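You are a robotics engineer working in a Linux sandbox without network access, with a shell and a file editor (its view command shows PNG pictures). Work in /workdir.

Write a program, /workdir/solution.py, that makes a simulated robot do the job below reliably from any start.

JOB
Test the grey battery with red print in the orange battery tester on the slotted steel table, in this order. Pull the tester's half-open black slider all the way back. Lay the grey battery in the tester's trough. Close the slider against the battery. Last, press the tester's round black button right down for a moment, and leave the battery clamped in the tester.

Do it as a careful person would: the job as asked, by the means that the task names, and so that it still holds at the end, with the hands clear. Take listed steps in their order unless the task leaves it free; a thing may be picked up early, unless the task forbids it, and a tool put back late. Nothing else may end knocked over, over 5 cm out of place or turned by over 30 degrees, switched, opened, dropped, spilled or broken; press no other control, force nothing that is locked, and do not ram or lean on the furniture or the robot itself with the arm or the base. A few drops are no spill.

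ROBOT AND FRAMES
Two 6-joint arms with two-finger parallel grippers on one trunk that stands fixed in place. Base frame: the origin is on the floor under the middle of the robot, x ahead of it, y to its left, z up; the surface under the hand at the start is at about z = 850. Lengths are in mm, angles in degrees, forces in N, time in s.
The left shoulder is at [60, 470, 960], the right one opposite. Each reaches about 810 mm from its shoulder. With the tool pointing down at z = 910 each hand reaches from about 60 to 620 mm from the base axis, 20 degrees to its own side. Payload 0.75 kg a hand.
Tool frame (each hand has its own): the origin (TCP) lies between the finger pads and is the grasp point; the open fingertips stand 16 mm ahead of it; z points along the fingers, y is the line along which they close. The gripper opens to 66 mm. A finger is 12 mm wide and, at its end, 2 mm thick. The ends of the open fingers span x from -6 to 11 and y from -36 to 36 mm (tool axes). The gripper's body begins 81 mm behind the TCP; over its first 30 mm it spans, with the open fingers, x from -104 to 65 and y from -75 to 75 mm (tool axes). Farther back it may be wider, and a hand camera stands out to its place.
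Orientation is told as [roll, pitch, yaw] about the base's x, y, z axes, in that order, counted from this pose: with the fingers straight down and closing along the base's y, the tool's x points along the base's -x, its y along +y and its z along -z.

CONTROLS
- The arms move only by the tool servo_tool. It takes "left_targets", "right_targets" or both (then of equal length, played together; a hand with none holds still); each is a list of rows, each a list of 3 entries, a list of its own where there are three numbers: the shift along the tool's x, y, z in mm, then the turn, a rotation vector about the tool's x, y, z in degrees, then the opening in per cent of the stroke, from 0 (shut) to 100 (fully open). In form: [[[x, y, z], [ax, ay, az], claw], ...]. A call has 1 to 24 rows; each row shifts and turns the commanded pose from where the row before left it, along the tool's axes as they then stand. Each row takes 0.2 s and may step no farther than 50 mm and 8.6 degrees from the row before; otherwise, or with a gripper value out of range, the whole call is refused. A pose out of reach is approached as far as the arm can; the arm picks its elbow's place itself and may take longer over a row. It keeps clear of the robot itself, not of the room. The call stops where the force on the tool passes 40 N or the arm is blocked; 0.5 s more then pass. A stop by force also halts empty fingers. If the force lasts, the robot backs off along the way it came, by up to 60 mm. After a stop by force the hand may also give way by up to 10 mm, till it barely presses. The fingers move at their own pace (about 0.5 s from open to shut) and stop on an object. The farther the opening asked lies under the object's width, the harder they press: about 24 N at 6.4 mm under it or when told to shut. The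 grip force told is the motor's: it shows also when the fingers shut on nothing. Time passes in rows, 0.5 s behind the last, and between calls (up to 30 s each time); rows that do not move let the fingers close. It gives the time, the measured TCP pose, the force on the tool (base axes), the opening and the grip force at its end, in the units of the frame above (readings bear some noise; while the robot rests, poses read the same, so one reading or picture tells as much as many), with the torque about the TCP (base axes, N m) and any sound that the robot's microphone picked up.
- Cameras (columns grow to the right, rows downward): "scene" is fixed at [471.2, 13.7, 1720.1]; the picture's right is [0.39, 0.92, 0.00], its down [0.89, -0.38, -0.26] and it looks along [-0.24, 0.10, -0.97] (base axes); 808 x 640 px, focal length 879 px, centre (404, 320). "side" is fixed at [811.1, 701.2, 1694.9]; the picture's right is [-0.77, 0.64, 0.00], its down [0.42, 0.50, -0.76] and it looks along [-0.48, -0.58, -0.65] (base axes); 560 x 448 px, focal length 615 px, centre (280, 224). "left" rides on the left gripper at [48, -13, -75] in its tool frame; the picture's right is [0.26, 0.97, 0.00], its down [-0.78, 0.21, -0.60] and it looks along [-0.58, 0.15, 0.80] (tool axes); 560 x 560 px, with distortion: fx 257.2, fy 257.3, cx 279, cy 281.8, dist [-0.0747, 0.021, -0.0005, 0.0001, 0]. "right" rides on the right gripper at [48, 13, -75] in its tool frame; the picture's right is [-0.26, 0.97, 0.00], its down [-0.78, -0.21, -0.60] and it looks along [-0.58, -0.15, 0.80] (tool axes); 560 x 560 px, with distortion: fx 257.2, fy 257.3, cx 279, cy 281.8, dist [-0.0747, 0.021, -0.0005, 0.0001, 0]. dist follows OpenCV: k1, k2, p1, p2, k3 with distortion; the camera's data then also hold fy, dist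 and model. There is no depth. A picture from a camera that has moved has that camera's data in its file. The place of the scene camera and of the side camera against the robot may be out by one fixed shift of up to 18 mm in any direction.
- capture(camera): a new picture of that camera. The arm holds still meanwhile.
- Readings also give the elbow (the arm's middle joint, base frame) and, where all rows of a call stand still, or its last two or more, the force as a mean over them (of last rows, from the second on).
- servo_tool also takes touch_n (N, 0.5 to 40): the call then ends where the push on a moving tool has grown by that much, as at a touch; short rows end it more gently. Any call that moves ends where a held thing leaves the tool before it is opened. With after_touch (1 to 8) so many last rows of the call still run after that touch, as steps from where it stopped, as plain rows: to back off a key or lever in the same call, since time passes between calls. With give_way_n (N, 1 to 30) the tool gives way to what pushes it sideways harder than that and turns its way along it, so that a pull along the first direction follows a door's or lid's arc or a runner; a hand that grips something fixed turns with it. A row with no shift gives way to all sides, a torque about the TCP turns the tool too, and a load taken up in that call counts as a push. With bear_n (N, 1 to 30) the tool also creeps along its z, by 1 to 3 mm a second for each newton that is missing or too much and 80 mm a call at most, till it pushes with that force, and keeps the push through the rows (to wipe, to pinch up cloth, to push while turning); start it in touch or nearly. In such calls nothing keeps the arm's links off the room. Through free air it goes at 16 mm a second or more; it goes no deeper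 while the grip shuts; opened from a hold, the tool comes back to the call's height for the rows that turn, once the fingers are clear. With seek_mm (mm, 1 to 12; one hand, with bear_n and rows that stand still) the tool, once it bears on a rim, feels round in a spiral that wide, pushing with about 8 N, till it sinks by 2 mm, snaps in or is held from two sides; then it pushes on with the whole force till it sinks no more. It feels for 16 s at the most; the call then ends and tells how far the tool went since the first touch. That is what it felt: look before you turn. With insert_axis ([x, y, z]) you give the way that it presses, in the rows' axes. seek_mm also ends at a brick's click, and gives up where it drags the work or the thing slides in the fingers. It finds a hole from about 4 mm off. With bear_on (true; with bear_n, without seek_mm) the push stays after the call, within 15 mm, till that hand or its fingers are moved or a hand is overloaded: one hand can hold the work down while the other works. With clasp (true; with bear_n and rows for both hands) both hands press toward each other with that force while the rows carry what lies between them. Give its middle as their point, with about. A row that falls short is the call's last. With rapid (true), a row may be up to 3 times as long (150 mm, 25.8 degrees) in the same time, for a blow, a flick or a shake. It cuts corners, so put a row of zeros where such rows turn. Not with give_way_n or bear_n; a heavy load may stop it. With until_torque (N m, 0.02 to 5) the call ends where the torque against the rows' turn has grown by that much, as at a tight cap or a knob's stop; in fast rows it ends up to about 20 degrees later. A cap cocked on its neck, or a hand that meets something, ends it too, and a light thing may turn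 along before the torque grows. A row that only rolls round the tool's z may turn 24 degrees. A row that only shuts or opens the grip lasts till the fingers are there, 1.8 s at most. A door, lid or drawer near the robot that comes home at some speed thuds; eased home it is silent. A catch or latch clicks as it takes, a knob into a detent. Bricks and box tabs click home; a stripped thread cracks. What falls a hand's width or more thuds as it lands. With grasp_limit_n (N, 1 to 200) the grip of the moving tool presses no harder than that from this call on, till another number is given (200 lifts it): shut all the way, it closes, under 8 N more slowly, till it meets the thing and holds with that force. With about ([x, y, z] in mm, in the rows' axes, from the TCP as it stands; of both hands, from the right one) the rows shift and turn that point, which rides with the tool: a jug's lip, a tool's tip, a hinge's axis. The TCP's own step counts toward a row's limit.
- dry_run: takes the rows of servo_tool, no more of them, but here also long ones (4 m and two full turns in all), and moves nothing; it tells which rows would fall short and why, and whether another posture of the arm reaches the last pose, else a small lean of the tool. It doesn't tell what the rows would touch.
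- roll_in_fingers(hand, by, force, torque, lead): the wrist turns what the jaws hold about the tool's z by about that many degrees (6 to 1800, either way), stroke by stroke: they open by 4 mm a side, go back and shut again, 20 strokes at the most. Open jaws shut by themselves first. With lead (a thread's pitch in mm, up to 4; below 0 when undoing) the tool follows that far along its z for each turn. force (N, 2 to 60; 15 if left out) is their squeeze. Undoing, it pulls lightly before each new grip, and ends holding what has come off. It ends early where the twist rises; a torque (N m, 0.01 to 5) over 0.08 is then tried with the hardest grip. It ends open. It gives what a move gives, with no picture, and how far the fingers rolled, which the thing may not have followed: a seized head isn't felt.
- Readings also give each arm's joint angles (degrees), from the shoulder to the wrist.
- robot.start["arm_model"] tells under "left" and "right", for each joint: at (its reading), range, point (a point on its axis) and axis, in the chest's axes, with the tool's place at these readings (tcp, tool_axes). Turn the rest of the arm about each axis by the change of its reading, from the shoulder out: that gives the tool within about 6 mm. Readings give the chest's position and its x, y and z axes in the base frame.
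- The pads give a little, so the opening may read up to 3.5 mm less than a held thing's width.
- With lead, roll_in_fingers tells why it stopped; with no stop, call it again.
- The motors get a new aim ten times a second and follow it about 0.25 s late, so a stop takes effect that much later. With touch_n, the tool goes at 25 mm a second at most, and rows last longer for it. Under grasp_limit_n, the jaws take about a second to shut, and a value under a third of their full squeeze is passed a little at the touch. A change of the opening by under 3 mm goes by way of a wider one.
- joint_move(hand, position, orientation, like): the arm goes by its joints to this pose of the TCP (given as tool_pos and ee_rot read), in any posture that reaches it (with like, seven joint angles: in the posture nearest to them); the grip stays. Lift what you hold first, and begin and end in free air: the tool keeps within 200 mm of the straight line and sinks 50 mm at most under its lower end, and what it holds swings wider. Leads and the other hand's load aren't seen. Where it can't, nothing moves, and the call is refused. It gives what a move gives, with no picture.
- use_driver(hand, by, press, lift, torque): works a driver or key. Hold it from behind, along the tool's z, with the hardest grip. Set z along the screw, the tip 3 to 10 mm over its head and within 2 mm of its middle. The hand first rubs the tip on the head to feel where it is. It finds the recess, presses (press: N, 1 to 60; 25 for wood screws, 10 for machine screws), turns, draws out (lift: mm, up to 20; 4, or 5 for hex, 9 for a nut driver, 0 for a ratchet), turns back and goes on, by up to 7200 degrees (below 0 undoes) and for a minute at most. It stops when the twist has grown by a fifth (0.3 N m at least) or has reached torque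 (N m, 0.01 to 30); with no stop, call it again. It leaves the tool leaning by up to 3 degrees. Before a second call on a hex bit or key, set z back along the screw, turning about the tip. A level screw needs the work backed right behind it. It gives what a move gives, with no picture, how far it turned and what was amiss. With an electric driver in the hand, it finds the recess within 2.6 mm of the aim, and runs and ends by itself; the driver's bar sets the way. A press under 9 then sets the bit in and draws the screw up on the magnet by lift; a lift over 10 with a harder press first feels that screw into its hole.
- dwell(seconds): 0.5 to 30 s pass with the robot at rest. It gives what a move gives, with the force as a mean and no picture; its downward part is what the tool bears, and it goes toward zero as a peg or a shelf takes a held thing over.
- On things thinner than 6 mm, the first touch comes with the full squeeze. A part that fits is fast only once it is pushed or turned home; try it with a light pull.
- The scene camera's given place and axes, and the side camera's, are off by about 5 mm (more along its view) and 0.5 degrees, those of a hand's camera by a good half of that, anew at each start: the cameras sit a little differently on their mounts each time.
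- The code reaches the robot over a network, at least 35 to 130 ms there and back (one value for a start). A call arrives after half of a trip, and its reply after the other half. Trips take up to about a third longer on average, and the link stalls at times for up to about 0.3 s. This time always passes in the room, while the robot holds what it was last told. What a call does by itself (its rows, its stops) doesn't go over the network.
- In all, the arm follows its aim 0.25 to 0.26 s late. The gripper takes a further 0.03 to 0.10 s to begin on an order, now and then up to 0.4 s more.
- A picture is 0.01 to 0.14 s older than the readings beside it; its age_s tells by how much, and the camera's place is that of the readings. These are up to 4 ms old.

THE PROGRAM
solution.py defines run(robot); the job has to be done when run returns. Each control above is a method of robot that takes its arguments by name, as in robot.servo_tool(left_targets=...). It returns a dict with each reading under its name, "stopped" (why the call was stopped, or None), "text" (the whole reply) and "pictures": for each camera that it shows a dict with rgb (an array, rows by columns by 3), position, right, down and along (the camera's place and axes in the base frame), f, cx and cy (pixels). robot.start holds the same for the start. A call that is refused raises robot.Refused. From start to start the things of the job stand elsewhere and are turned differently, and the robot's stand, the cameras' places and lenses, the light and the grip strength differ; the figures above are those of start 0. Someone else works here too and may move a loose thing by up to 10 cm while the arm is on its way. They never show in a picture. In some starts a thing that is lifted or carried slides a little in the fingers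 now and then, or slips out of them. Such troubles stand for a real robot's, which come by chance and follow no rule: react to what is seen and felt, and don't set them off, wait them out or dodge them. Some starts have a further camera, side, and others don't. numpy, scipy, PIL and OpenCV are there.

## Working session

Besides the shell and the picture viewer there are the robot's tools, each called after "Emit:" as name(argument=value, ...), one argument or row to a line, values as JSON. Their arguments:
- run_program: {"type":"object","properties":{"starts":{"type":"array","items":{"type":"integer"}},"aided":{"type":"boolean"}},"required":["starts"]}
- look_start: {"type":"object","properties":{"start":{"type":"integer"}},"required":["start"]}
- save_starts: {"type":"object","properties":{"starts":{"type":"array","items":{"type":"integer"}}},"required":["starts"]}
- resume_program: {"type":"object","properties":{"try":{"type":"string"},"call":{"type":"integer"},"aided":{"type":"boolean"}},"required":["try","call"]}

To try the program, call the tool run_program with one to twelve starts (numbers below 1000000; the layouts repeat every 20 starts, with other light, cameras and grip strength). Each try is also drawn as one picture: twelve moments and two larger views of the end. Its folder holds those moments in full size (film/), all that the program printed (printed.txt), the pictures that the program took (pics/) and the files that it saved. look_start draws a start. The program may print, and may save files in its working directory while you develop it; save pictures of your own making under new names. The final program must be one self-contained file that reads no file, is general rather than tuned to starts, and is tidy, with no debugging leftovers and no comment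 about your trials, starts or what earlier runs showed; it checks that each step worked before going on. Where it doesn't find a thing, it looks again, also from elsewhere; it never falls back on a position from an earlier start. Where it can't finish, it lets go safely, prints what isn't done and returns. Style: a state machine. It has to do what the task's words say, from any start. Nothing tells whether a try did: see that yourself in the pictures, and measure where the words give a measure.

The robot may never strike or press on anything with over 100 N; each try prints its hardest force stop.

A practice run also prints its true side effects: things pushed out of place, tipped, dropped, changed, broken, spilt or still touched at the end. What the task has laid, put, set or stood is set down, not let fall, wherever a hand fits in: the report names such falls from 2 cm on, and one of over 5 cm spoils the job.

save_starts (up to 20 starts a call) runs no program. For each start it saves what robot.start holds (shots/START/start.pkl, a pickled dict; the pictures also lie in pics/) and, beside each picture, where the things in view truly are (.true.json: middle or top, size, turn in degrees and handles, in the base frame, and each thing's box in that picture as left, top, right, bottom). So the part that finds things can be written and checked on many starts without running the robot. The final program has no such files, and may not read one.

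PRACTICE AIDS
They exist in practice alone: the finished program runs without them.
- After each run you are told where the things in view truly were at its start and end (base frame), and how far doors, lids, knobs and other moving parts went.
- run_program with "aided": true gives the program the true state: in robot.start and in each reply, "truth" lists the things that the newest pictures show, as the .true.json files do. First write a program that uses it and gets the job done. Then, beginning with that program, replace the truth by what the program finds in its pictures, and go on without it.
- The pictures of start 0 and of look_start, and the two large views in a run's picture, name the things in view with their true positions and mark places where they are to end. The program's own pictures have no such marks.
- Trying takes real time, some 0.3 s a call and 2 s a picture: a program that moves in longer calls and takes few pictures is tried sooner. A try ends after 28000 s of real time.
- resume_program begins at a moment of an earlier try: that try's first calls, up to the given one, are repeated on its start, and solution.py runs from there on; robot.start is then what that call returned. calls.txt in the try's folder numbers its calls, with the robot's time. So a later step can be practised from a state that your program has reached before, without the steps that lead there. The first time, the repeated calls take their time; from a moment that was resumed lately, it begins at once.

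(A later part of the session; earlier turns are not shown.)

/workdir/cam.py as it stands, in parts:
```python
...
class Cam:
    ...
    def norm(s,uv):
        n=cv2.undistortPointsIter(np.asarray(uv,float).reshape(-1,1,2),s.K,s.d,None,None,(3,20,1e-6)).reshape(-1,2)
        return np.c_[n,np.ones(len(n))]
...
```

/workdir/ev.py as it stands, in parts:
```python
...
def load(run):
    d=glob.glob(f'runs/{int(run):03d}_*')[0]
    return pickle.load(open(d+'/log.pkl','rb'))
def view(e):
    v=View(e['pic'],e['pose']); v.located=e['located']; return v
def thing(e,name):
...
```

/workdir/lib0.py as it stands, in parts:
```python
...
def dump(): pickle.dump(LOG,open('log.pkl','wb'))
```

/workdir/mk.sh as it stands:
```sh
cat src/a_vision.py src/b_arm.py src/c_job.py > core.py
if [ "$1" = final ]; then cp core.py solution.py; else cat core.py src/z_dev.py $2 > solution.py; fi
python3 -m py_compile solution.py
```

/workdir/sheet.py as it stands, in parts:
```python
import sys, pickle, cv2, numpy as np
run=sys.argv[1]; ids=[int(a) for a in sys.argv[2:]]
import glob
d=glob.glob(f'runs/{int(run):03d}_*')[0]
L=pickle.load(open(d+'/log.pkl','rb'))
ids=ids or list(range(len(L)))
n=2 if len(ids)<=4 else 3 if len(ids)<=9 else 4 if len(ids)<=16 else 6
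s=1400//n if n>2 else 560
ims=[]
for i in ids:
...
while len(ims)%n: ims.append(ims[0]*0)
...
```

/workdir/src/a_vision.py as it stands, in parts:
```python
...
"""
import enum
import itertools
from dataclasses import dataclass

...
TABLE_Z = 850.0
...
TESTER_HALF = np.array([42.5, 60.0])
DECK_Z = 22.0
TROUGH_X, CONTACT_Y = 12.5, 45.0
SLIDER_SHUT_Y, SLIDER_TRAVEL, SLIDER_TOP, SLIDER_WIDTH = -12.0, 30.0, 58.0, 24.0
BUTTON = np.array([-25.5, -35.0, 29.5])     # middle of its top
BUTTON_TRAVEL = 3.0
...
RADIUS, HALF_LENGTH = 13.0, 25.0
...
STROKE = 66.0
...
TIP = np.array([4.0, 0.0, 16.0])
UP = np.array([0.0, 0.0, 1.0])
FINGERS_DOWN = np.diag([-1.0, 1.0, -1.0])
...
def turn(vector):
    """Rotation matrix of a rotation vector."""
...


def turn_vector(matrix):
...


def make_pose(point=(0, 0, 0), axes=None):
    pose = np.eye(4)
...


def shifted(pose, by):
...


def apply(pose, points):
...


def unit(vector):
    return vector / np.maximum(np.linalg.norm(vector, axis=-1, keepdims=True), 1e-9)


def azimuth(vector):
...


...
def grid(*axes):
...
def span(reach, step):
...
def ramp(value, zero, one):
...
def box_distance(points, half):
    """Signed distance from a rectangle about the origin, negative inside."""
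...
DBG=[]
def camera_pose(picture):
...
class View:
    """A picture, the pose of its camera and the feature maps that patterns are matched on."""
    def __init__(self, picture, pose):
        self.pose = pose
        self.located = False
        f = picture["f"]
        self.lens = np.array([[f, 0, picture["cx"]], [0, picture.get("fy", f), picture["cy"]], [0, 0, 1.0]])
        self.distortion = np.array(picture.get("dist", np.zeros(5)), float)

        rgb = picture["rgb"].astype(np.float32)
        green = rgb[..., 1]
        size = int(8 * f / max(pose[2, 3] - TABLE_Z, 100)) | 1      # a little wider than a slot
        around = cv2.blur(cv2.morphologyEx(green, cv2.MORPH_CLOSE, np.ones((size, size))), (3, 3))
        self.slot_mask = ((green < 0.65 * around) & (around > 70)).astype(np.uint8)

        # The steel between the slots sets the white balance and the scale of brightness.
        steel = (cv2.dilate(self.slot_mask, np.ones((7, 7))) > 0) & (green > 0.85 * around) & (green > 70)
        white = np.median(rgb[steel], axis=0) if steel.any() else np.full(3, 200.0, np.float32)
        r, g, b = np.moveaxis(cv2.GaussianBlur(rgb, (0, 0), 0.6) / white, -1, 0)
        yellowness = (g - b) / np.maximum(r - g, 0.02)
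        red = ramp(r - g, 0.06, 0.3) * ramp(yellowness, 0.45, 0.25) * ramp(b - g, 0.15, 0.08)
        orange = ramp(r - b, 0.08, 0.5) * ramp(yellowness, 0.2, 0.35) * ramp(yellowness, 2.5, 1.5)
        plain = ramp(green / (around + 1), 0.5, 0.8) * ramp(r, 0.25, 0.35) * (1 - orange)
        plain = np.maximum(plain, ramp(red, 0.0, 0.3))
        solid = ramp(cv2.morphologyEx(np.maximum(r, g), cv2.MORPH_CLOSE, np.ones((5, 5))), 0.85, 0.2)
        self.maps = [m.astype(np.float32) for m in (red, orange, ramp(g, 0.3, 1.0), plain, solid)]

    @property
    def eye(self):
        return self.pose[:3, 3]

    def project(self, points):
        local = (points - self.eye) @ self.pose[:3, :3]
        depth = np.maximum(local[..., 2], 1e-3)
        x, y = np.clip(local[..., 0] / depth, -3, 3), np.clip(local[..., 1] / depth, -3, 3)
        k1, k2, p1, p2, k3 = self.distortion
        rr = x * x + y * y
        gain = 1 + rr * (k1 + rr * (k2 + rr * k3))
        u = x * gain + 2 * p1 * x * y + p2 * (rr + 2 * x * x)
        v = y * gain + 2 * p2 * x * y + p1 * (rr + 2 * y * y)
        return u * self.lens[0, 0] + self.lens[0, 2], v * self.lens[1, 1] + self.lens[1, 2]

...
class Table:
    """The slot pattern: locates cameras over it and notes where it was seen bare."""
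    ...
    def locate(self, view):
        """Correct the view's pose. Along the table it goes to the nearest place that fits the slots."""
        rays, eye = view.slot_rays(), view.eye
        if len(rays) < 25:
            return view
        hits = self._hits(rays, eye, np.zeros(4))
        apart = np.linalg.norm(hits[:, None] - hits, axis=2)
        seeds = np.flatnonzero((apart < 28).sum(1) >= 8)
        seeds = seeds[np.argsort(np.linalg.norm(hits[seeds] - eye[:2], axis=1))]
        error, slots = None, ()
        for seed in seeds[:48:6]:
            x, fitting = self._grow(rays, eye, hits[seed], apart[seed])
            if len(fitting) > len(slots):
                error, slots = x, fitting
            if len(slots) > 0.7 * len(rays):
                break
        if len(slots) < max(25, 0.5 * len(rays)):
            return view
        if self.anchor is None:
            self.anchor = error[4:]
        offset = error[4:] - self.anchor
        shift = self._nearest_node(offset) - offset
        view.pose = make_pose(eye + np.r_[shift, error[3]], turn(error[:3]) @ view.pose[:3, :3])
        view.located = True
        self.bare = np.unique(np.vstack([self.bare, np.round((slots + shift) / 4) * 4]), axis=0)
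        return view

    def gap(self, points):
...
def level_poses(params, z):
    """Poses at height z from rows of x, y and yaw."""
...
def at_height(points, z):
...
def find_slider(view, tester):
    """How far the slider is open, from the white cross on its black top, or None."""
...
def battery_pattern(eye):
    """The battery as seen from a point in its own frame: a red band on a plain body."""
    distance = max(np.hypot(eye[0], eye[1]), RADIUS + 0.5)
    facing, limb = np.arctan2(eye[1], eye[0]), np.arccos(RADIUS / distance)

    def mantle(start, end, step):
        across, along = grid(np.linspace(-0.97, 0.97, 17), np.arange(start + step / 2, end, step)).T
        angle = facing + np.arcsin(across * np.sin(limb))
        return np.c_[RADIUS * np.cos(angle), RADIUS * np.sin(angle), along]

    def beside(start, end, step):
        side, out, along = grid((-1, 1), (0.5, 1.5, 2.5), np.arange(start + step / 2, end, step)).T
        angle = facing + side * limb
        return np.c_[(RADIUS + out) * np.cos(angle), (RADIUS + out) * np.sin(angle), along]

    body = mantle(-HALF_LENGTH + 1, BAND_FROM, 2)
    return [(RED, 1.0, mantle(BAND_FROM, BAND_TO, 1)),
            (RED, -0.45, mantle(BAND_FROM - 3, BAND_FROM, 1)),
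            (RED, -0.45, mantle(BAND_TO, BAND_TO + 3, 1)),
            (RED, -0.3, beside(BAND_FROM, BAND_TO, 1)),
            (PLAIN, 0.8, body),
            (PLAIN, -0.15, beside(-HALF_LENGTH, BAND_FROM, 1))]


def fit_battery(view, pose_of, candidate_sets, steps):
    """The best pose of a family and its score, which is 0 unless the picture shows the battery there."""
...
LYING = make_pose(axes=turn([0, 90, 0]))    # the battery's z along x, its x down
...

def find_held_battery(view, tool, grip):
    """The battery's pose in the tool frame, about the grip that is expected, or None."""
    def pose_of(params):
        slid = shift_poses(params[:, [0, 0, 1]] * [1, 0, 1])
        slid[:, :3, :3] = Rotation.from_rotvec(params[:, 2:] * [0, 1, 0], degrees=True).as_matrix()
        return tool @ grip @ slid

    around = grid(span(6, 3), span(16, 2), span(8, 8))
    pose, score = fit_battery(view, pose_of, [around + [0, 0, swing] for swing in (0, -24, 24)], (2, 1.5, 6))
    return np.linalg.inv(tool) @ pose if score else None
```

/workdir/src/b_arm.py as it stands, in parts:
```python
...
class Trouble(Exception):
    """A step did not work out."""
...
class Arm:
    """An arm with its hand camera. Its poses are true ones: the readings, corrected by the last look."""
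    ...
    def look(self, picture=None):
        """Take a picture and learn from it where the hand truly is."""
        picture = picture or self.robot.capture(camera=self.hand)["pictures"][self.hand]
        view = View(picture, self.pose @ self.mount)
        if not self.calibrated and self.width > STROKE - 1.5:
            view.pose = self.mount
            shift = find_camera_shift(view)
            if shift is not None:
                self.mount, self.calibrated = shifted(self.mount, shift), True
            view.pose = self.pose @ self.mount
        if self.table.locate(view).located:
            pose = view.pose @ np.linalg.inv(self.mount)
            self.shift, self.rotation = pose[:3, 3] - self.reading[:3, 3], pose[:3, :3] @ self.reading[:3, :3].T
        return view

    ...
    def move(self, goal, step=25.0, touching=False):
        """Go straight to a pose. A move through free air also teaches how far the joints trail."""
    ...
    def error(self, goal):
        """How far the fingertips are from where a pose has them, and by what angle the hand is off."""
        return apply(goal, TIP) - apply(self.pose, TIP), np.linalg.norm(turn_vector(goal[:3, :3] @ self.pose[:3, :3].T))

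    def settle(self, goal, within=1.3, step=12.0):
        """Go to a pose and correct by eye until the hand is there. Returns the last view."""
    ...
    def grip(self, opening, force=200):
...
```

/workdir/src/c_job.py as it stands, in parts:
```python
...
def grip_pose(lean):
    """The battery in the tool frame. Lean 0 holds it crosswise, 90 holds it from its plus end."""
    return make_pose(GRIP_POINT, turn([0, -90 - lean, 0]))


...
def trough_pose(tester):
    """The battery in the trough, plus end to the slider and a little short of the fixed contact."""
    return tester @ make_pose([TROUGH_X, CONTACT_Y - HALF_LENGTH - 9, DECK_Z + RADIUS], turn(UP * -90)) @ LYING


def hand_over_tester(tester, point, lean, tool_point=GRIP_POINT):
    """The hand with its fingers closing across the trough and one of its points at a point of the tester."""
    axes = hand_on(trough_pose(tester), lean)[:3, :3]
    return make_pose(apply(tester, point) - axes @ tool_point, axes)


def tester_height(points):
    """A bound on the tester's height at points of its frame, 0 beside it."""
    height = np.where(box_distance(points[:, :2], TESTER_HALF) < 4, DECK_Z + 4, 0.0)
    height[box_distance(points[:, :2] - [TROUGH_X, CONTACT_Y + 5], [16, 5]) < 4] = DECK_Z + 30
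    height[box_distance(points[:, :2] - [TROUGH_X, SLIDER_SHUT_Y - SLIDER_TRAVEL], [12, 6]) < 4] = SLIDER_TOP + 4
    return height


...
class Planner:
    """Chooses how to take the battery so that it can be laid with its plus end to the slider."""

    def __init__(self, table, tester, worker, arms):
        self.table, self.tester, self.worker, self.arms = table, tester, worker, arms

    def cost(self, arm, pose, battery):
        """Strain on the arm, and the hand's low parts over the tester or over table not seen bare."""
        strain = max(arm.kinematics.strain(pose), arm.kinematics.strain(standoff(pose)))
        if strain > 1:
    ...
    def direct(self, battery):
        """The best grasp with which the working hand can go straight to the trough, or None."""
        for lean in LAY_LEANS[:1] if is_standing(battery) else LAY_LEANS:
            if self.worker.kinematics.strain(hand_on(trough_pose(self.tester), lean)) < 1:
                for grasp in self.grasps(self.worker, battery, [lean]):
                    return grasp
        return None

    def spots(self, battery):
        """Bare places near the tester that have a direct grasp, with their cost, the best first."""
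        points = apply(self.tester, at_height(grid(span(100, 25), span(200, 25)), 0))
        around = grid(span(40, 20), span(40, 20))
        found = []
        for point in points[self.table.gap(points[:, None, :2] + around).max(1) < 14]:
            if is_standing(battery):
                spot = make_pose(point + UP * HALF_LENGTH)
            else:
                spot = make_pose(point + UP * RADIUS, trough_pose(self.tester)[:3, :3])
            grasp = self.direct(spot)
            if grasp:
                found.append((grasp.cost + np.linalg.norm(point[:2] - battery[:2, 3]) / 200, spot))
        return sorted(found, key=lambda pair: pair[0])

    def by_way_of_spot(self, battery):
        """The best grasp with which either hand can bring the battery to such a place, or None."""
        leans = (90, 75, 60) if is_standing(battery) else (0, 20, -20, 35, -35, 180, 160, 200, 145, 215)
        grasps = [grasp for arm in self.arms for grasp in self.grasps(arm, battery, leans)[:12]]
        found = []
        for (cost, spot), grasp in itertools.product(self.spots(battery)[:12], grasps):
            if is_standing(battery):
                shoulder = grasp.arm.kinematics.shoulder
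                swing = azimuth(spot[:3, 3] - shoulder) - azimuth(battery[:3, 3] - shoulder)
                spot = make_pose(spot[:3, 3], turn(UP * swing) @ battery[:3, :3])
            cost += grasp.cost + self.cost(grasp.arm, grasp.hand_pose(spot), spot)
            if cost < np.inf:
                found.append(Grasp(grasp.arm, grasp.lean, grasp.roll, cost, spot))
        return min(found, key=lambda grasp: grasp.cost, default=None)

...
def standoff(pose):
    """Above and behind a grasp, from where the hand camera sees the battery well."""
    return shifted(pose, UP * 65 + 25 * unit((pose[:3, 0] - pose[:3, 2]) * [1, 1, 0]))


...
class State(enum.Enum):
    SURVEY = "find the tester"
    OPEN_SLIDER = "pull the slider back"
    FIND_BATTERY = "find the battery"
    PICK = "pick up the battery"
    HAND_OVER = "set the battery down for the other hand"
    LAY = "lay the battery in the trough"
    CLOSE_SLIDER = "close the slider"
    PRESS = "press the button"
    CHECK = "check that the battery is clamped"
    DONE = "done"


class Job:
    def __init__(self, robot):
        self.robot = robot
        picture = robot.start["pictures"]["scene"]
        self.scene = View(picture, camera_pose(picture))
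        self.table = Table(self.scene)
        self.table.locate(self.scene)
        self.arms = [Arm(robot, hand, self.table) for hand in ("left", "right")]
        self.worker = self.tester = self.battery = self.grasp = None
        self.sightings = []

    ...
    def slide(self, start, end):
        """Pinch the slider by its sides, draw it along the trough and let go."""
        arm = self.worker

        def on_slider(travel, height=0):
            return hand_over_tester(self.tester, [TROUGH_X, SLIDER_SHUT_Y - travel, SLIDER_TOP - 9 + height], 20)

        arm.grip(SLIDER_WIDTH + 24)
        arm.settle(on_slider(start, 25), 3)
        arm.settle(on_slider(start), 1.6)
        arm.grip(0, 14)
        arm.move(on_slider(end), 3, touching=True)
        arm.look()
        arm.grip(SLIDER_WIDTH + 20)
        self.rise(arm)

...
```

View /workdir/v/o.png

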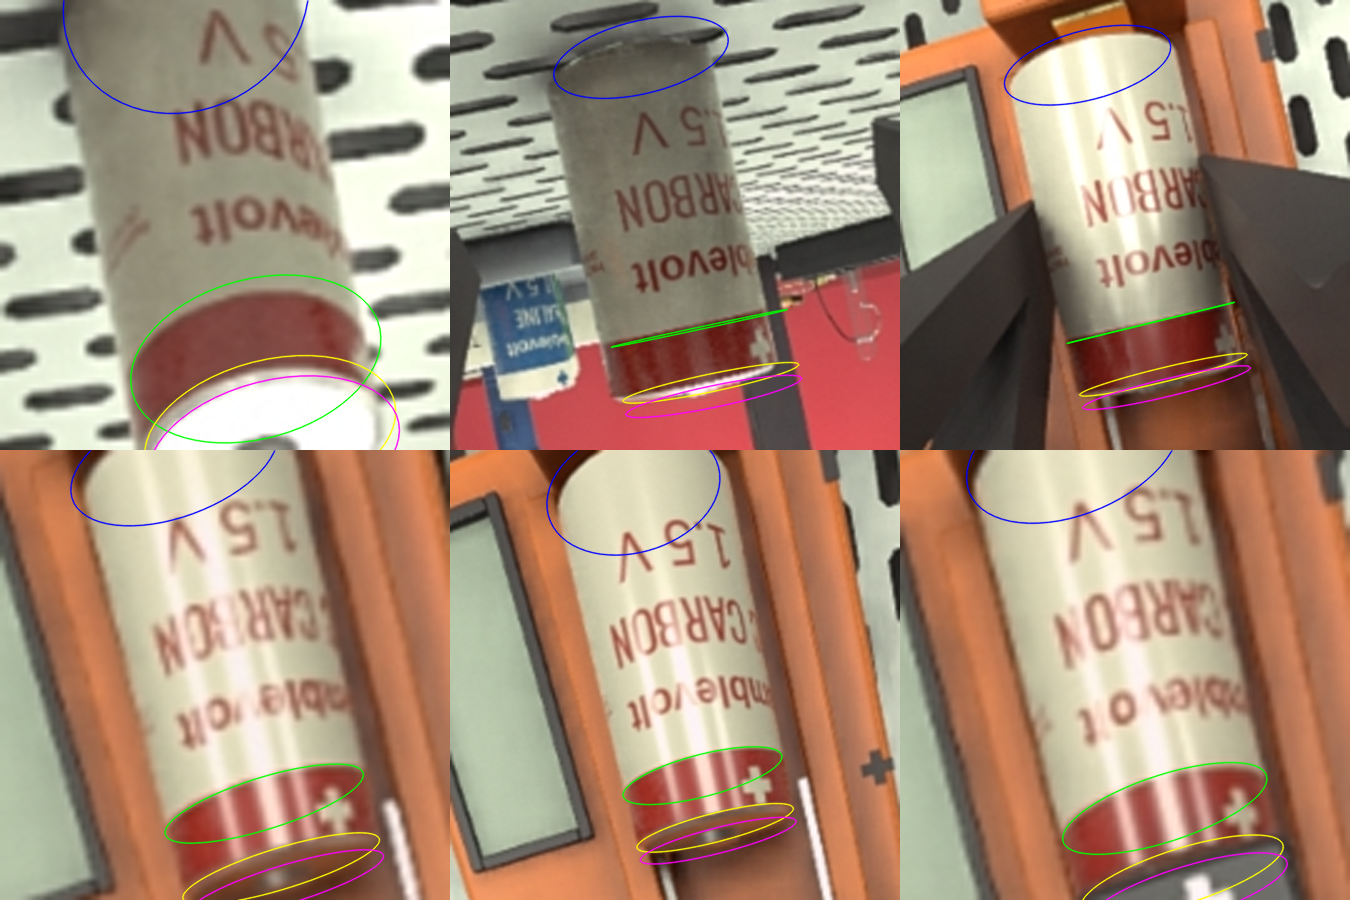

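View /workdir/v/o2.png

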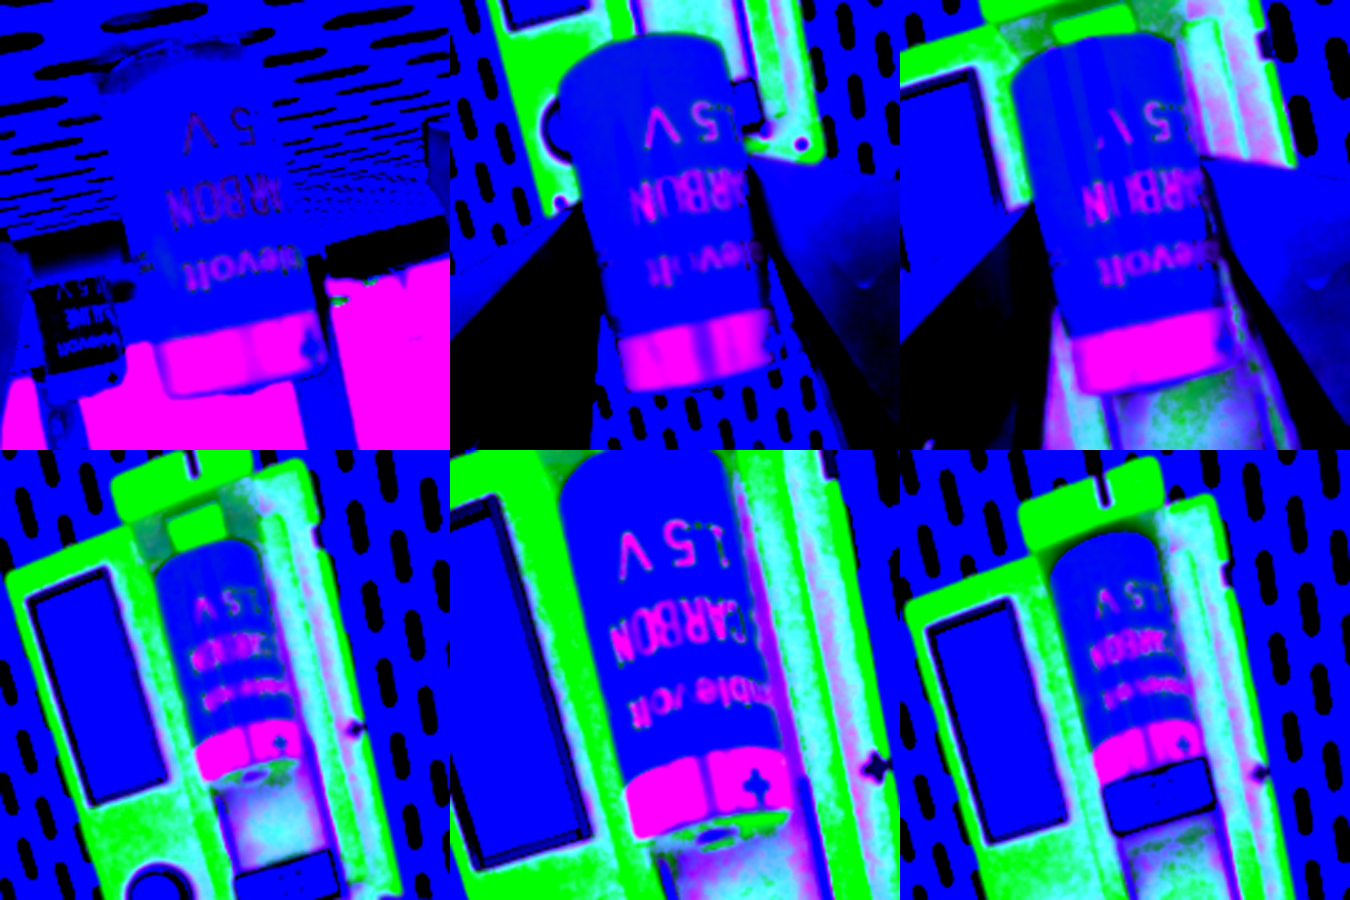

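```bash
cd /workdir && cp -r src src_v1 && python3 - <<'E'
s=open('src/a_vision.py').read()
s=s.replace("import enum\nimport itertools\n","import collections\nimport enum\nimport itertools\n")
s=s.replace("""        self.pose = pose
        self.located = False
""","""        self.pose = pose
        self.slots = np.zeros((0, 2))       # on the table, once the view is located
""")
s=s.replace("""    def project(self, points):""","""    @property
    def located(self):
        return len(self.slots) > 0

    def project(self, points):""")
s=s.replace("""        view.located = True
        self.bare = np.unique(np.vstack([self.bare, np.round((slots + shift) / 4) * 4]), axis=0)
        return view
""","""        view.slots = slots + shift
        return view

    def note_bare(self, slots):
        self.bare = np.unique(np.vstack([self.bare, np.round(slots / 4) * 4]), axis=0)
""")
s=s.replace('''def find_held_battery(''','''def find_laid_battery(view, tester):
    """How far the battery in the trough is from the fixed contact, or None unless it lies there, plus end to the slider."""
    def pose_of(params):
        places = np.c_[params[:, 0] + TROUGH_X, CONTACT_Y - HALF_LENGTH - params[:, 1], params[:, 2] - 90]
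        return tester @ level_poses(places, DECK_Z + RADIUS) @ LYING

    pose, score = fit_battery(view, pose_of, [grid(span(2, 2), np.arange(-2, 34, 2), [0])], (1, 1.5, 2))
    return CONTACT_Y - HALF_LENGTH - apply(np.linalg.inv(tester), pose[:3, 3])[1] if score else None


def find_held_battery(''')
open('src/a_vision.py','w').write(s)

s=open('src/b_arm.py').read()
s=s.replace("""        if self.table.locate(view).located:
""","""        if self.table.locate(view).located:
            self.table.note_bare(view.slots)
""")
open('src/b_arm.py','w').write(s)
E
cat > src/c_plan.py <<'E'


# ---------------------------------------------------------------- planning the grasp

GRIP_POINT = np.array([4.0, 0.0, 10.0])
LAY_LEANS = (35, 25, 15)        # of the hand towards the plus end, as it lays the battery
WIDE_OF_BATTERY = 50.0          # opening with which the fingers come and go
HAND_POINTS = np.vstack([
    grid((-5, 10), (-28, -16, 16, 28), (15,)), grid((-12, 14), (-44, -22, 22, 44), (-15,)),
    grid((-22, 33), (-62, -31, 0, 31, 62), (-45,)), grid((62,), (-28, 0, 28), (-66, -85)),
    grid((-25, 25), span(80, 40), (-82,)), grid((-108,), (-25, 0, 25), (-96, -125))])


def grip_pose(lean):
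    """The battery in the tool frame. Lean 0 holds it crosswise, 90 holds it from its plus end."""
    return make_pose(GRIP_POINT, turn([0, -90 - lean, 0]))


def hand_on(battery, lean):
    return battery @ np.linalg.inv(grip_pose(lean))


def standoff(pose):
    """Above and behind a grasp, from where the hand camera sees the battery well."""
    return shifted(pose, UP * 65 + 25 * unit((pose[:3, 0] - pose[:3, 2]) * [1, 1, 0]))


def is_standing(battery):
    return battery[2, 2] > 0.7


def trough_pose(tester):
    """The battery in the trough, plus end to the slider and a little short of the fixed contact."""
    return tester @ make_pose([TROUGH_X, CONTACT_Y - HALF_LENGTH - 10, DECK_Z + RADIUS], turn(UP * -90)) @ LYING


def hand_over_tester(tester, point, lean, tool_point=GRIP_POINT):
    """The hand with its fingers closing across the trough and one of its points at a point of the tester."""
    axes = hand_on(trough_pose(tester), lean)[:3, :3]
    return make_pose(apply(tester, point) - axes @ tool_point, axes)


def tester_height(points):
    """A bound on the tester's height at points of its frame, 0 beside it."""
    parts = (((0, 0), TESTER_HALF, DECK_Z + 4), (BUTTON[:2], (8, 8), BUTTON[2] + 2),
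             ((TROUGH_X, CONTACT_Y + 5), (16, 5), DECK_Z + 30),
             ((TROUGH_X, SLIDER_SHUT_Y - SLIDER_TRAVEL), (12, 6), SLIDER_TOP + 4))
    return np.max([top * (box_distance(points[:, :2] - middle, half) < 4) for middle, half, top in parts], axis=0)


@dataclass
class Grasp:
    arm: Arm
    lean: float
    roll: float                 # about the battery's own axis
    cost: float
    spot: np.ndarray = None     # where the battery is to be set down, unless it goes into the trough

    def rolled(self, battery):
        return battery @ make_pose(axes=turn(UP * self.roll))

    def hand_pose(self, battery):
        return hand_on(self.rolled(battery), self.lean)


@dataclass
class Planner:
    """Chooses how to take the battery so that it can be laid with its plus end to the slider."""

    table: Table
    tester: np.ndarray
    worker: Arm
    arms: list
    failed: list                # hand poses at which a grasp went wrong

    def cost(self, arm, pose, battery):
        """Strain on the arm, and the hand's low parts near the tester or over table not seen bare."""
        strain = max(arm.kinematics.strain(pose), arm.kinematics.strain(standoff(pose)))
        if strain > 1:
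            return np.inf
        points = apply(pose, HAND_POINTS)
        low = points[points[:, 2] < TABLE_Z + 68]
        local = apply(np.linalg.inv(self.tester), low)
        height = tester_height(local)
        if (local[:, 2] < height + 1).any():
            return np.inf
        beside = (height == 0) & (np.linalg.norm(low[:, :2] - battery[:2, 3], axis=1) > 25)
        unknown = ramp(self.table.gap(low[beside]), 12, 24).sum()
        near_tester = ramp(box_distance(local[beside, :2], TESTER_HALF), 22, 4).max(initial=0)
        repeats = sum(distance(pose, old) < 40 and angle_between(pose, old) < 25 for old in self.failed)
        return strain + 0.5 * unknown + near_tester + repeats

    def grasps(self, arm, battery, leans):
        found = []
        for lean in leans:
            if is_standing(battery):
                outward = azimuth(battery[:3, 3] - arm.kinematics.shoulder) - azimuth(battery[:3, 0])
                ways = [(outward + aside, abs(aside) / 200) for aside in span(90 if lean > 50 else 60, 10)]
            else:
                ways = [(0 if lean <= 90 else 180, 0.0)]
            for roll, extra in ways:
                grasp = Grasp(arm, lean, roll, extra)
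                grasp.cost += self.cost(arm, grasp.hand_pose(battery), battery)
                if grasp.cost < np.inf:
                    found.append(grasp)
        return sorted(found, key=lambda grasp: grasp.cost)

    def direct(self, battery):
        """The best grasp with which the working hand can go straight to the trough, or None."""
        leans = [lean for lean in (LAY_LEANS[:1] if is_standing(battery) else LAY_LEANS)
                 if self.worker.kinematics.strain(hand_on(trough_pose(self.tester), lean)) < 1]
        return next(iter(self.grasps(self.worker, battery, leans)), None)

    def spots(self, battery):
        """Bare places near the tester that have a direct grasp, with their cost, the best first."""
        places = grid(span(100, 25), span(200, 25))
        points = apply(self.tester, at_height(places[box_distance(places, TESTER_HALF) > 50], 0))
        around = grid(span(40, 20), span(40, 20))
        found = []
        for point in points[self.table.gap(points[:, None, :2] + around).max(1) < 14]:
            if is_standing(battery):
                spot = make_pose(point + UP * HALF_LENGTH)
            else:
                spot = make_pose(point + UP * RADIUS, trough_pose(self.tester)[:3, :3])
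            grasp = self.direct(spot)
            if grasp:
                found.append((grasp.cost + distance(spot, battery) / 400, spot))
        return sorted(found, key=lambda pair: pair[0])

    def by_way_of_spot(self, battery):
        """The best grasp with which either hand can bring the battery to such a place, or None."""
        leans = (90, 75, 60) if is_standing(battery) else (0, 20, -20, 35, -35, 180, 160, 200, 145, 215)
        grasps = [grasp for arm in self.arms for grasp in self.grasps(arm, battery, leans)[:12]]
        found = []
        for (cost, spot), grasp in itertools.product(self.spots(battery)[:12], grasps):
            if is_standing(battery):
                shoulder = grasp.arm.kinematics.shoulder
                swing = azimuth(spot[:3, 3] - shoulder) - azimuth(battery[:3, 3] - shoulder)
                spot = make_pose(spot[:3, 3], turn(UP * swing) @ battery[:3, :3])
            cost += grasp.cost + self.cost(grasp.arm, grasp.hand_pose(spot), spot)
            if cost < np.inf:
                found.append(Grasp(grasp.arm, grasp.lean, grasp.roll, cost, spot))
        return min(found, key=lambda grasp: grasp.cost, default=None)

    def plan(self, battery):
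        direct = self.direct(battery)
        if direct and direct.cost < 0.7:
            return direct
        indirect = self.by_way_of_spot(battery)
        if not (direct or indirect):
            raise Trouble("no hand can get at the battery")
        return indirect if indirect and not (direct and direct.cost < indirect.cost) else direct
E
cat > src/d_job.py <<'E'


# ---------------------------------------------------------------- the job

TRAVEL_Z = TABLE_Z + 115
SEARCH_POINTS = at_height(grid((350, 550), span(360, 240)), TABLE_Z)
MOST_ATTEMPTS, MOST_TROUBLES = 14, 12


class State(enum.Enum):
    FIND_TESTER = "find the tester"
    INSPECT = "inspect the tester"
    OPEN_SLIDER = "pull the slider all the way back"
    FIND_BATTERY = "find the battery"
    PICK = "pick up the battery"
    HAND_OVER = "bring the battery within reach"
    LAY = "lay the battery in the trough"
    CLOSE_SLIDER = "close the slider against the battery"
    PRESS = "press the button"
    RECOVER = "get the hands free"
    DONE = "done"


STEPS = [State.OPEN_SLIDER, State.LAY, State.CLOSE_SLIDER, State.PRESS, State.DONE]


class Job:
    """The state machine. After each step, INSPECT reads off the tester which step is due."""

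    def __init__(self, robot):
        self.robot = robot
        pictures = robot.start["pictures"]
        self.fixed_cameras = [camera for camera in ("scene", "side") if camera in pictures]
        self.table = Table(View(pictures["scene"], camera_pose(pictures["scene"])))
        self.arms = [Arm(robot, hand, self.table) for hand in ("left", "right")]
        self.start_views = [arm.look(pictures[arm.hand]) for arm in self.arms]
        self.worker = None                  # the arm that works the tester
        self.tester = self.slider = None    # the tester's pose, and how far its slider is open
        self.battery = None                 # its pose when last seen or held
        self.grasp = None
        self.grip = None                    # the battery in the tool frame, while it is held
        self.failed_grasps = []
        self.laid = self.pressed = False
        self.due = STEPS[0]

    # ---- getting about

    def rise(self, arm):
        if arm.pose[2, 3] < TRAVEL_Z - 15:
            arm.move(shifted(arm.pose, UP * (TRAVEL_Z - arm.pose[2, 3])), 15)

    def park(self, arm):
        shoulder = arm.kinematics.shoulder
        axes = turn(UP * -20 * np.sign(shoulder[1]))
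        home = make_pose(np.r_[shoulder[:2], TABLE_Z + 200] + axes @ [270, 0, 0], axes @ FINGERS_DOWN)
        if distance(arm.pose, home) > 40:
            self.rise(arm)
            arm.move(home, 40)

    def travel(self, arm, goal):
        """Take a hand to a pose, or over it, at a safe height and with the other hand out of the way."""
        for other in self.arms:
            if other is not arm:
                self.park(other)
        self.rise(arm)
        arm.move(shifted(goal, UP * max(0, TRAVEL_Z - goal[2, 3])), 35)

    # ---- looking

    def fixed_view(self, picture):
        """A fixed camera's view, lined up with the working hand's by the tester if that shows."""
        view = self.table.locate(View(picture, camera_pose(picture)))
        seen = None if self.slider is None else find_tester(view)
        if seen is not None and distance(seen, self.tester) < 45:
            offset = self.tester[:3, 3] - seen[:3, 3]
            view.pose = shifted(view.pose, offset)
            self.table.note_bare(view.slots + offset[:2])
        return view

    def first_views(self):
        return self.start_views + [self.fixed_view(self.robot.start["pictures"][camera]) for camera in self.fixed_cameras]

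    def view_of(self, point):
        """A slanting view of a point of the table, by the hand that gets there most easily."""
        def pose_for(arm):
            shoulder = arm.kinematics.shoulder
            axes = turn(UP * azimuth(point - shoulder))
            reach = np.clip(np.linalg.norm((point - shoulder)[:2]) - 85, 240, 560)
            return make_pose(np.r_[shoulder[:2], TABLE_Z + 160] + axes @ [reach, 0, 0], axes @ turn([0, -28, 0]) @ FINGERS_DOWN)

        arm = min(self.arms, key=lambda arm: np.linalg.norm(point - arm.kinematics.shoulder) + 0.3 * distance(arm.pose, pose_for(arm)))
        self.travel(arm, pose_for(arm))
        return arm.look()

    def search_views(self, last_seen):
        """Views from ever new places: of where a thing was last, from the fixed cameras, of all the table in reach."""
        if last_seen is not None:
            yield self.view_of(last_seen[:3, 3])
        for arm in self.arms:
            self.park(arm)
        for camera in self.fixed_cameras:
            yield self.fixed_view(self.robot.capture(camera=camera)["pictures"][camera])
        near = SEARCH_POINTS.mean(0) if last_seen is None else last_seen[:3, 3]
        for point in sorted(SEARCH_POINTS, key=lambda point: np.linalg.norm(point - near)):
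            yield self.view_of(point)

    def seek_tester(self, views):
        for view in itertools.chain(views, self.search_views(self.tester)):
            tester = find_tester(view)
            if tester is not None:
                return tester
        raise Trouble("the tester is nowhere to be seen")

    def view_tester(self):
        """Look at the whole tester from above its slider end, and take its pose anew."""
        for aside in (0, 20, -20):
            self.travel(self.worker, hand_over_tester(self.tester, [5 + aside, -55, 115], 20))
            view = self.worker.look()
            seen = find_tester(view, self.tester) if view.located else None
            if seen is not None:
                self.tester = seen
                return view
            self.tester = self.seek_tester([view])
        raise Trouble("there is no close view of the tester")

    # ---- handling

    def planner(self):
        return Planner(self.table, self.tester, self.worker, self.arms, self.failed_grasps)

    def holds_battery(self):
        return self.grip is not None and abs(self.grasp.arm.width - 2 * RADIUS) < 5

    def hand_for(self, place, view):
        """The hand's pose that has the held battery at a place, as the battery now sits in the fingers."""
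        if not self.holds_battery():
            raise Trouble("the battery has slipped out")
        seen = find_held_battery(view, self.grasp.arm.pose, grip_pose(self.grasp.lean))
        if seen is not None:
            self.grip = seen
        return place @ np.linalg.inv(self.grip)

    def hover(self, place, view, within):
        """Bring the held battery to just over a place. Returns the hand's pose for setting it down."""
        arm = self.grasp.arm
        self.travel(arm, self.hand_for(place, view))
        view = arm.look()
        for height, slack in ((35, 2.5), (11, 1.0)):
            view = arm.settle(shifted(self.hand_for(place, view), UP * height), within * slack)
        return self.hand_for(place, view)

    def set_down(self, pose, opening):
        """Lower the hand till the battery rests, let go and rise."""
        arm = self.grasp.arm
        arm.move(shifted(pose, UP * -2.5), 3, touching=True)
        self.battery = arm.pose @ self.grip
        arm.grip(opening)
        self.grip = None
        self.rise(arm)

    def stand_down(self, place):
        """Set the held battery down at a place on the table."""
        self.set_down(self.hover(self.grasp.rolled(place), self.grasp.arm.look(), 2.0), WIDE_OF_BATTERY)

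    def slide(self, end):
        """Pinch the slider by its sides, draw it along the trough and let go."""
        def on_slider(travel, height=0):
            return hand_over_tester(self.tester, [TROUGH_X, SLIDER_SHUT_Y - travel, SLIDER_TOP - 9 + height], 20)

        arm = self.worker
        arm.grip(SLIDER_WIDTH + 24)
        self.check_tester_still(arm.settle(on_slider(self.slider, 25), 3))
        arm.settle(on_slider(self.slider), 1.6)
        arm.grip(0, 14)
        if abs(arm.width - SLIDER_WIDTH) > 4:
            raise Trouble("the fingers missed the slider")
        arm.move(on_slider(end), 3, touching=True)
        arm.grip(SLIDER_WIDTH + 20)
        self.rise(arm)

    def check_tester_still(self, view):
        seen = find_tester(view, self.tester)
        if seen is None or distance(seen, self.tester) > 4:
            raise Trouble("the tester is not where it was")

    # ---- states

    def find_tester(self):
        self.tester = self.seek_tester(self.first_views()[::-1])
        laying = hand_on(trough_pose(self.tester), LAY_LEANS[0])
        self.worker = min(self.arms, key=lambda arm: arm.kinematics.strain(laying))
        return State.INSPECT

    def inspect(self):
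        if not self.worker.calibrated:
            self.worker.grip(STROKE)
        view = self.view_tester()
        slider = find_slider(view, self.tester)
        if slider is None or not self.worker.calibrated:
            raise Trouble("the slider or the fingers do not show clearly")
        self.slider = slider
        gap = find_laid_battery(view, self.tester) if self.laid else None
        if gap is None:
            self.due = State.LAY if slider > SLIDER_TRAVEL - 1.2 else State.OPEN_SLIDER
        elif slider > 1.8 or gap > 3:
            self.due = State.CLOSE_SLIDER
        else:
            self.due = State.DONE if self.pressed else State.PRESS
        return State.FIND_BATTERY if self.due is State.LAY else self.due

    def open_slider(self):
        self.slide(SLIDER_TRAVEL + 5)
        return State.INSPECT

    def find_battery(self):
        self.laid = False
        at_hand = [self.first_views()] if self.battery is None else []
        for views in itertools.chain(at_hand, ([view] for view in self.search_views(self.battery))):
            battery, score = max((find_battery(view, self.tester, self.tester[:3, 3], 600) for view in views),
                                 key=lambda pair: pair[1])
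            if score:
                self.battery = battery
                self.grasp = self.planner().plan(battery)
                return State.PICK
        raise Trouble("the battery is nowhere to be seen")

    def pick(self):
        grasp, arm = self.grasp, self.grasp.arm
        cost = self.planner().cost(arm, grasp.hand_pose(self.battery), self.battery)
        arm.grip(STROKE)
        self.travel(arm, standoff(grasp.hand_pose(self.battery)))
        view = arm.look()
        for attempt in range(6):
            before, (seen, score) = self.battery, find_battery(view, self.tester, self.battery[:3, 3], 160)
            if not score:
                return State.FIND_BATTERY
            self.battery, goal = seen, grasp.hand_pose(seen)
            if is_standing(seen) != is_standing(before) or self.planner().cost(arm, goal, seen) > cost + 0.4:
                self.grasp = self.planner().plan(seen)
                return State.PICK
            if attempt and distance(seen, before) < 4 and angle_between(seen, before) < 8 and arm.calibrated:
                break
            view = arm.settle(standoff(goal), 5)
        else:
            raise Trouble("the battery does not keep still")

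        self.failed_grasps.append(goal)
        arm.grip(WIDE_OF_BATTERY)
        arm.settle(goal)
        arm.grip(0)
        self.grip = grip_pose(grasp.lean)
        if not self.holds_battery():
            raise Trouble("the fingers missed the battery")
        self.failed_grasps.pop()
        self.rise(arm)
        return State.LAY if grasp.spot is None else State.HAND_OVER

    def hand_over(self):
        self.stand_down(self.grasp.spot)
        return State.FIND_BATTERY

    def lay(self):
        view = self.view_tester()
        pose = self.hover(trough_pose(self.tester), view, 1.2)
        self.laid = True
        self.set_down(pose, 2 * RADIUS + 7)     # any wider, and the fingers would shove the trough's walls
        return State.INSPECT

    def close_slider(self):
        self.pressed = False
        self.slide(-5)
        return State.INSPECT

    def press(self):
        def on_button(height):
            return hand_over_tester(self.tester, BUTTON + UP * height, 15, TIP)

        arm = self.worker
        arm.grip(0)
        self.check_tester_still(arm.settle(on_button(35), 3))
        arm.settle(on_button(5))
        depths = []
        for aim in (7, 11, 15):                 # the soft arm presses the harder, the deeper it aims
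            arm.move(on_button(-aim), 4, touching=True)
            off = arm.error(on_button(0))[0]
            depths.append(off[2])
            if len(depths) > 1 and depths[-1] - depths[-2] < 0.5:
                self.pressed = abs(off[2] - BUTTON_TRAVEL) < 2 and np.linalg.norm(off[:2]) < 5
                break
        self.rise(arm)
        arm.grip(STROKE)
        return State.INSPECT

    def recover(self):
        """Keep a battery that is still held and go on with it; otherwise let go, rise and look afresh."""
        if self.grip is not None:
            arm = self.grasp.arm
            arm.grip(0)
            if self.holds_battery():
                self.rise(arm)
                return State.LAY if self.grasp.spot is None else State.HAND_OVER
            self.battery, self.grip = arm.pose @ self.grip, None
        for arm in self.arms:
            if arm.opening < 2 * RADIUS:
                arm.grip(2 * RADIUS + 10)
            self.rise(arm)
        return State.FIND_TESTER if self.worker is None else State.INSPECT

    # ---- running

    def finish(self):
        """Put a battery that is still held back where it was taken from, and draw the hands back."""
        if self.holds_battery():
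            self.stand_down(self.battery)
        self.recover()
        for arm in self.arms:
            self.park(arm)

    def run(self):
        state, attempts = State.FIND_TESTER, collections.Counter()
        while state is not State.DONE and attempts[State.RECOVER] < MOST_TROUBLES:
            attempts[state] += 1
            if state is not State.INSPECT and attempts[state] > MOST_ATTEMPTS:
                break
            try:
                state = getattr(self, state.name.lower())()
            except (Trouble, self.robot.Refused) as trouble:
                print(f"Could not {state.value}: {trouble}.")
                state = State.RECOVER
        try:
            self.finish()
        except (Trouble, self.robot.Refused) as trouble:
            print(f"Could not {State.RECOVER.value}: {trouble}.")
        undone = [step.value for step in STEPS[STEPS.index(self.due):-1]]
        print(f"Not done: {'; '.join(undone)}." if undone else "The battery is tested and stays clamped in the tester.")


def run(robot):
    Job(robot).run()
E
rm src/c_job.py
python3 - <<'E'
s=open('/workdir/src/a_vision.py').read()
s=s.replace('''def unit(vector):''','''def distance(pose, other):
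    return np.linalg.norm(pose[:3, 3] - other[:3, 3])


def angle_between(pose, other):
    return np.linalg.norm(turn_vector(pose[:3, :3] @ other[:3, :3].T))


def unit(vector):''')
s=s.replace("""    distance = max(np.hypot(eye[0], eye[1]), RADIUS + 0.5)
    facing, limb = np.arctan2(eye[1], eye[0]), np.arccos(RADIUS / distance)""","""    facing = np.arctan2(eye[1], eye[0])
    limb = np.arccos(RADIUS / max(np.hypot(eye[0], eye[1]), RADIUS + 0.5))""")
open('/workdir/src/a_vision.py','w').write(s)
s=open('/workdir/src/b_arm.py').read()
s=s.replace("np.linalg.norm(turn_vector(goal[:3, :3] @ self.pose[:3, :3].T))","angle_between(goal, self.pose)")
open('/workdir/src/b_arm.py','w').write(s)
E
sed -i 's#src/c_job.py#src/c_plan.py src/d_job.py#' mk.sh
cat > src/z_dev.py <<'E'


# ---- development wrapper
import pickle, traceback, time
np.set_printoptions(suppress=True, linewidth=200, precision=2)
_LOG, _JOB = [], []
_look, _move, _grip, _run = Arm.look, Arm.move, Arm.grip, run
def _thing(t, name):
    for x in t or []:
        if x['name'] == name: return x
def _dlook(self, picture=None):
    reply = None
    if picture is None:
        reply = self.robot.capture(camera=self.hand); picture = reply["pictures"][self.hand]
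    old = self.pose; t = time.process_time()
    view = _look(self, picture)
    job = _JOB[0]; pic = dict(picture); pic['rgb'] = cv2.imencode('.png', picture['rgb'])[1]
    truth = (reply or self.robot.start).get('truth')
    _LOG.append(dict(hand=self.hand, pic=pic, pose=view.pose, located=view.located, tool=self.pose, prior=old @ self.mount, width=self.width, mount=self.mount,
                     truth=truth, by=[f.name for f in traceback.extract_stack()[-6:-1]], tester=getattr(job, 'tester', None),
                     battery=getattr(job, 'battery', None), lean=getattr(getattr(job, 'grasp', None), 'lean', None), grip=getattr(job, 'grip', None)))
    b = _thing(truth, 'zinc carbon battery')
    print(f"   look#{len(_LOG)-1} {self.hand} ok={view.located} jump {self.pose[:3,3]-old[:3,3]} {angle_between(self.pose, old):.1f} shift {self.shift} cal {self.calibrated}", b and (b['centre'], b['tilt']) or '')
    return view
def _dmove(self, goal, *a, **k):
    d = goal[:3, 3] - self.pose[:3, 3]
    try: _move(self, goal, *a, **k)
    finally:
        off, ang = self.error(goal)
        print(f"   move {self.hand} to {np.round(goal[:3,3])} by {np.round(d,1)} off {np.round(off,1)} {ang:.1f} F {self.force} |{np.linalg.norm(self.force):.0f}| w {self.width} q {np.round(self.joints)}")
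def _dgrip(self, *a, **k):
    _grip(self, *a, **k); print(f"   grip {self.hand} {a} -> {self.width} F {self.force}")
Arm.look, Arm.move, Arm.grip = _dlook, _dmove, _dgrip
_init = Job.__init__
def _dinit(self, robot): _JOB.append(self); _init(self, robot)
Job.__init__ = _dinit
def _wrap_state(name):
    f = getattr(Job, name)
    def g(self):
        print('==', name); return f(self)
    setattr(Job, name, g)
for _s in State:
    if _s is not State.DONE: _wrap_state(_s.name.lower())
def _wrap_fn(name, show):
    f = globals()[name]
    def g(*a, **k):
        n = len(DBG); r = f(*a, **k); d = DBG[n:]
        if d and np.ndim(d[0]) and len(d[0]) > 2: d = [max(d, key=lambda x: x[0])]
        print('  >', name, show(r, *a), [np.round(x, 2) for x in d[-1:]]); return r
    globals()[name] = g
_wrap_fn('find_tester', lambda r, *a: None if r is None else (r[:2, 3], round(float(azimuth(r[:2, 0])), 1)))
_wrap_fn('find_slider', lambda r, *a: r)
_wrap_fn('find_laid_battery', lambda r, *a: r)
_wrap_fn('find_battery', lambda r, *a: None if not r[1] else (r[0][:3, 3], r[0][:3, 2], round(float(r[1]), 2)))
_wrap_fn('find_held_battery', lambda r, v, tool, grip: None if r is None else ((np.linalg.inv(grip) @ r)[:3, 3], round(float(turn_vector((np.linalg.inv(grip) @ r)[:3, :3])[1]), 1)))
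_plan = Planner.plan
def _dplan(self, battery):
    g = _plan(self, battery); print('  > plan', g.arm.hand, g.lean, round(float(g.roll)), round(float(g.cost), 2), None if g.spot is None else g.spot[:3, 3]); return g
Planner.plan = _dplan
def run(robot):
    try: _run(robot)
    except Exception: print(traceback.format_exc())
    pickle.dump(_LOG, open('log.pkl', 'wb'))
    print('\n' * 3000)
E
python3 - <<'E'
s=open('/workdir/ev.py').read()
s=s.replace("    return pickle.load(open(d+'/log.pkl','rb'))","""    L=pickle.load(open(d+'/log.pkl','rb'))
    for e in L:
        if e['pic']['rgb'].ndim<3: e['pic']['rgb']=cv2.imdecode(e['pic']['rgb'],1)
    return L""").replace("v.located=e['located']; ","")
open('/workdir/ev.py','w').write(s)
s=open('/workdir/sheet.py').read()
s=s.replace("L=pickle.load(open(d+'/log.pkl','rb'))","from ev import load\nL=load(run)")
open('/workdir/sheet.py','w').write(s)
E
sh mk.sh; df -h . | tail -1; du -sh runs/005_start4
```

```text
/dev/vda        252G  1.7G   80G   3% /
49M	runs/005_start4
```

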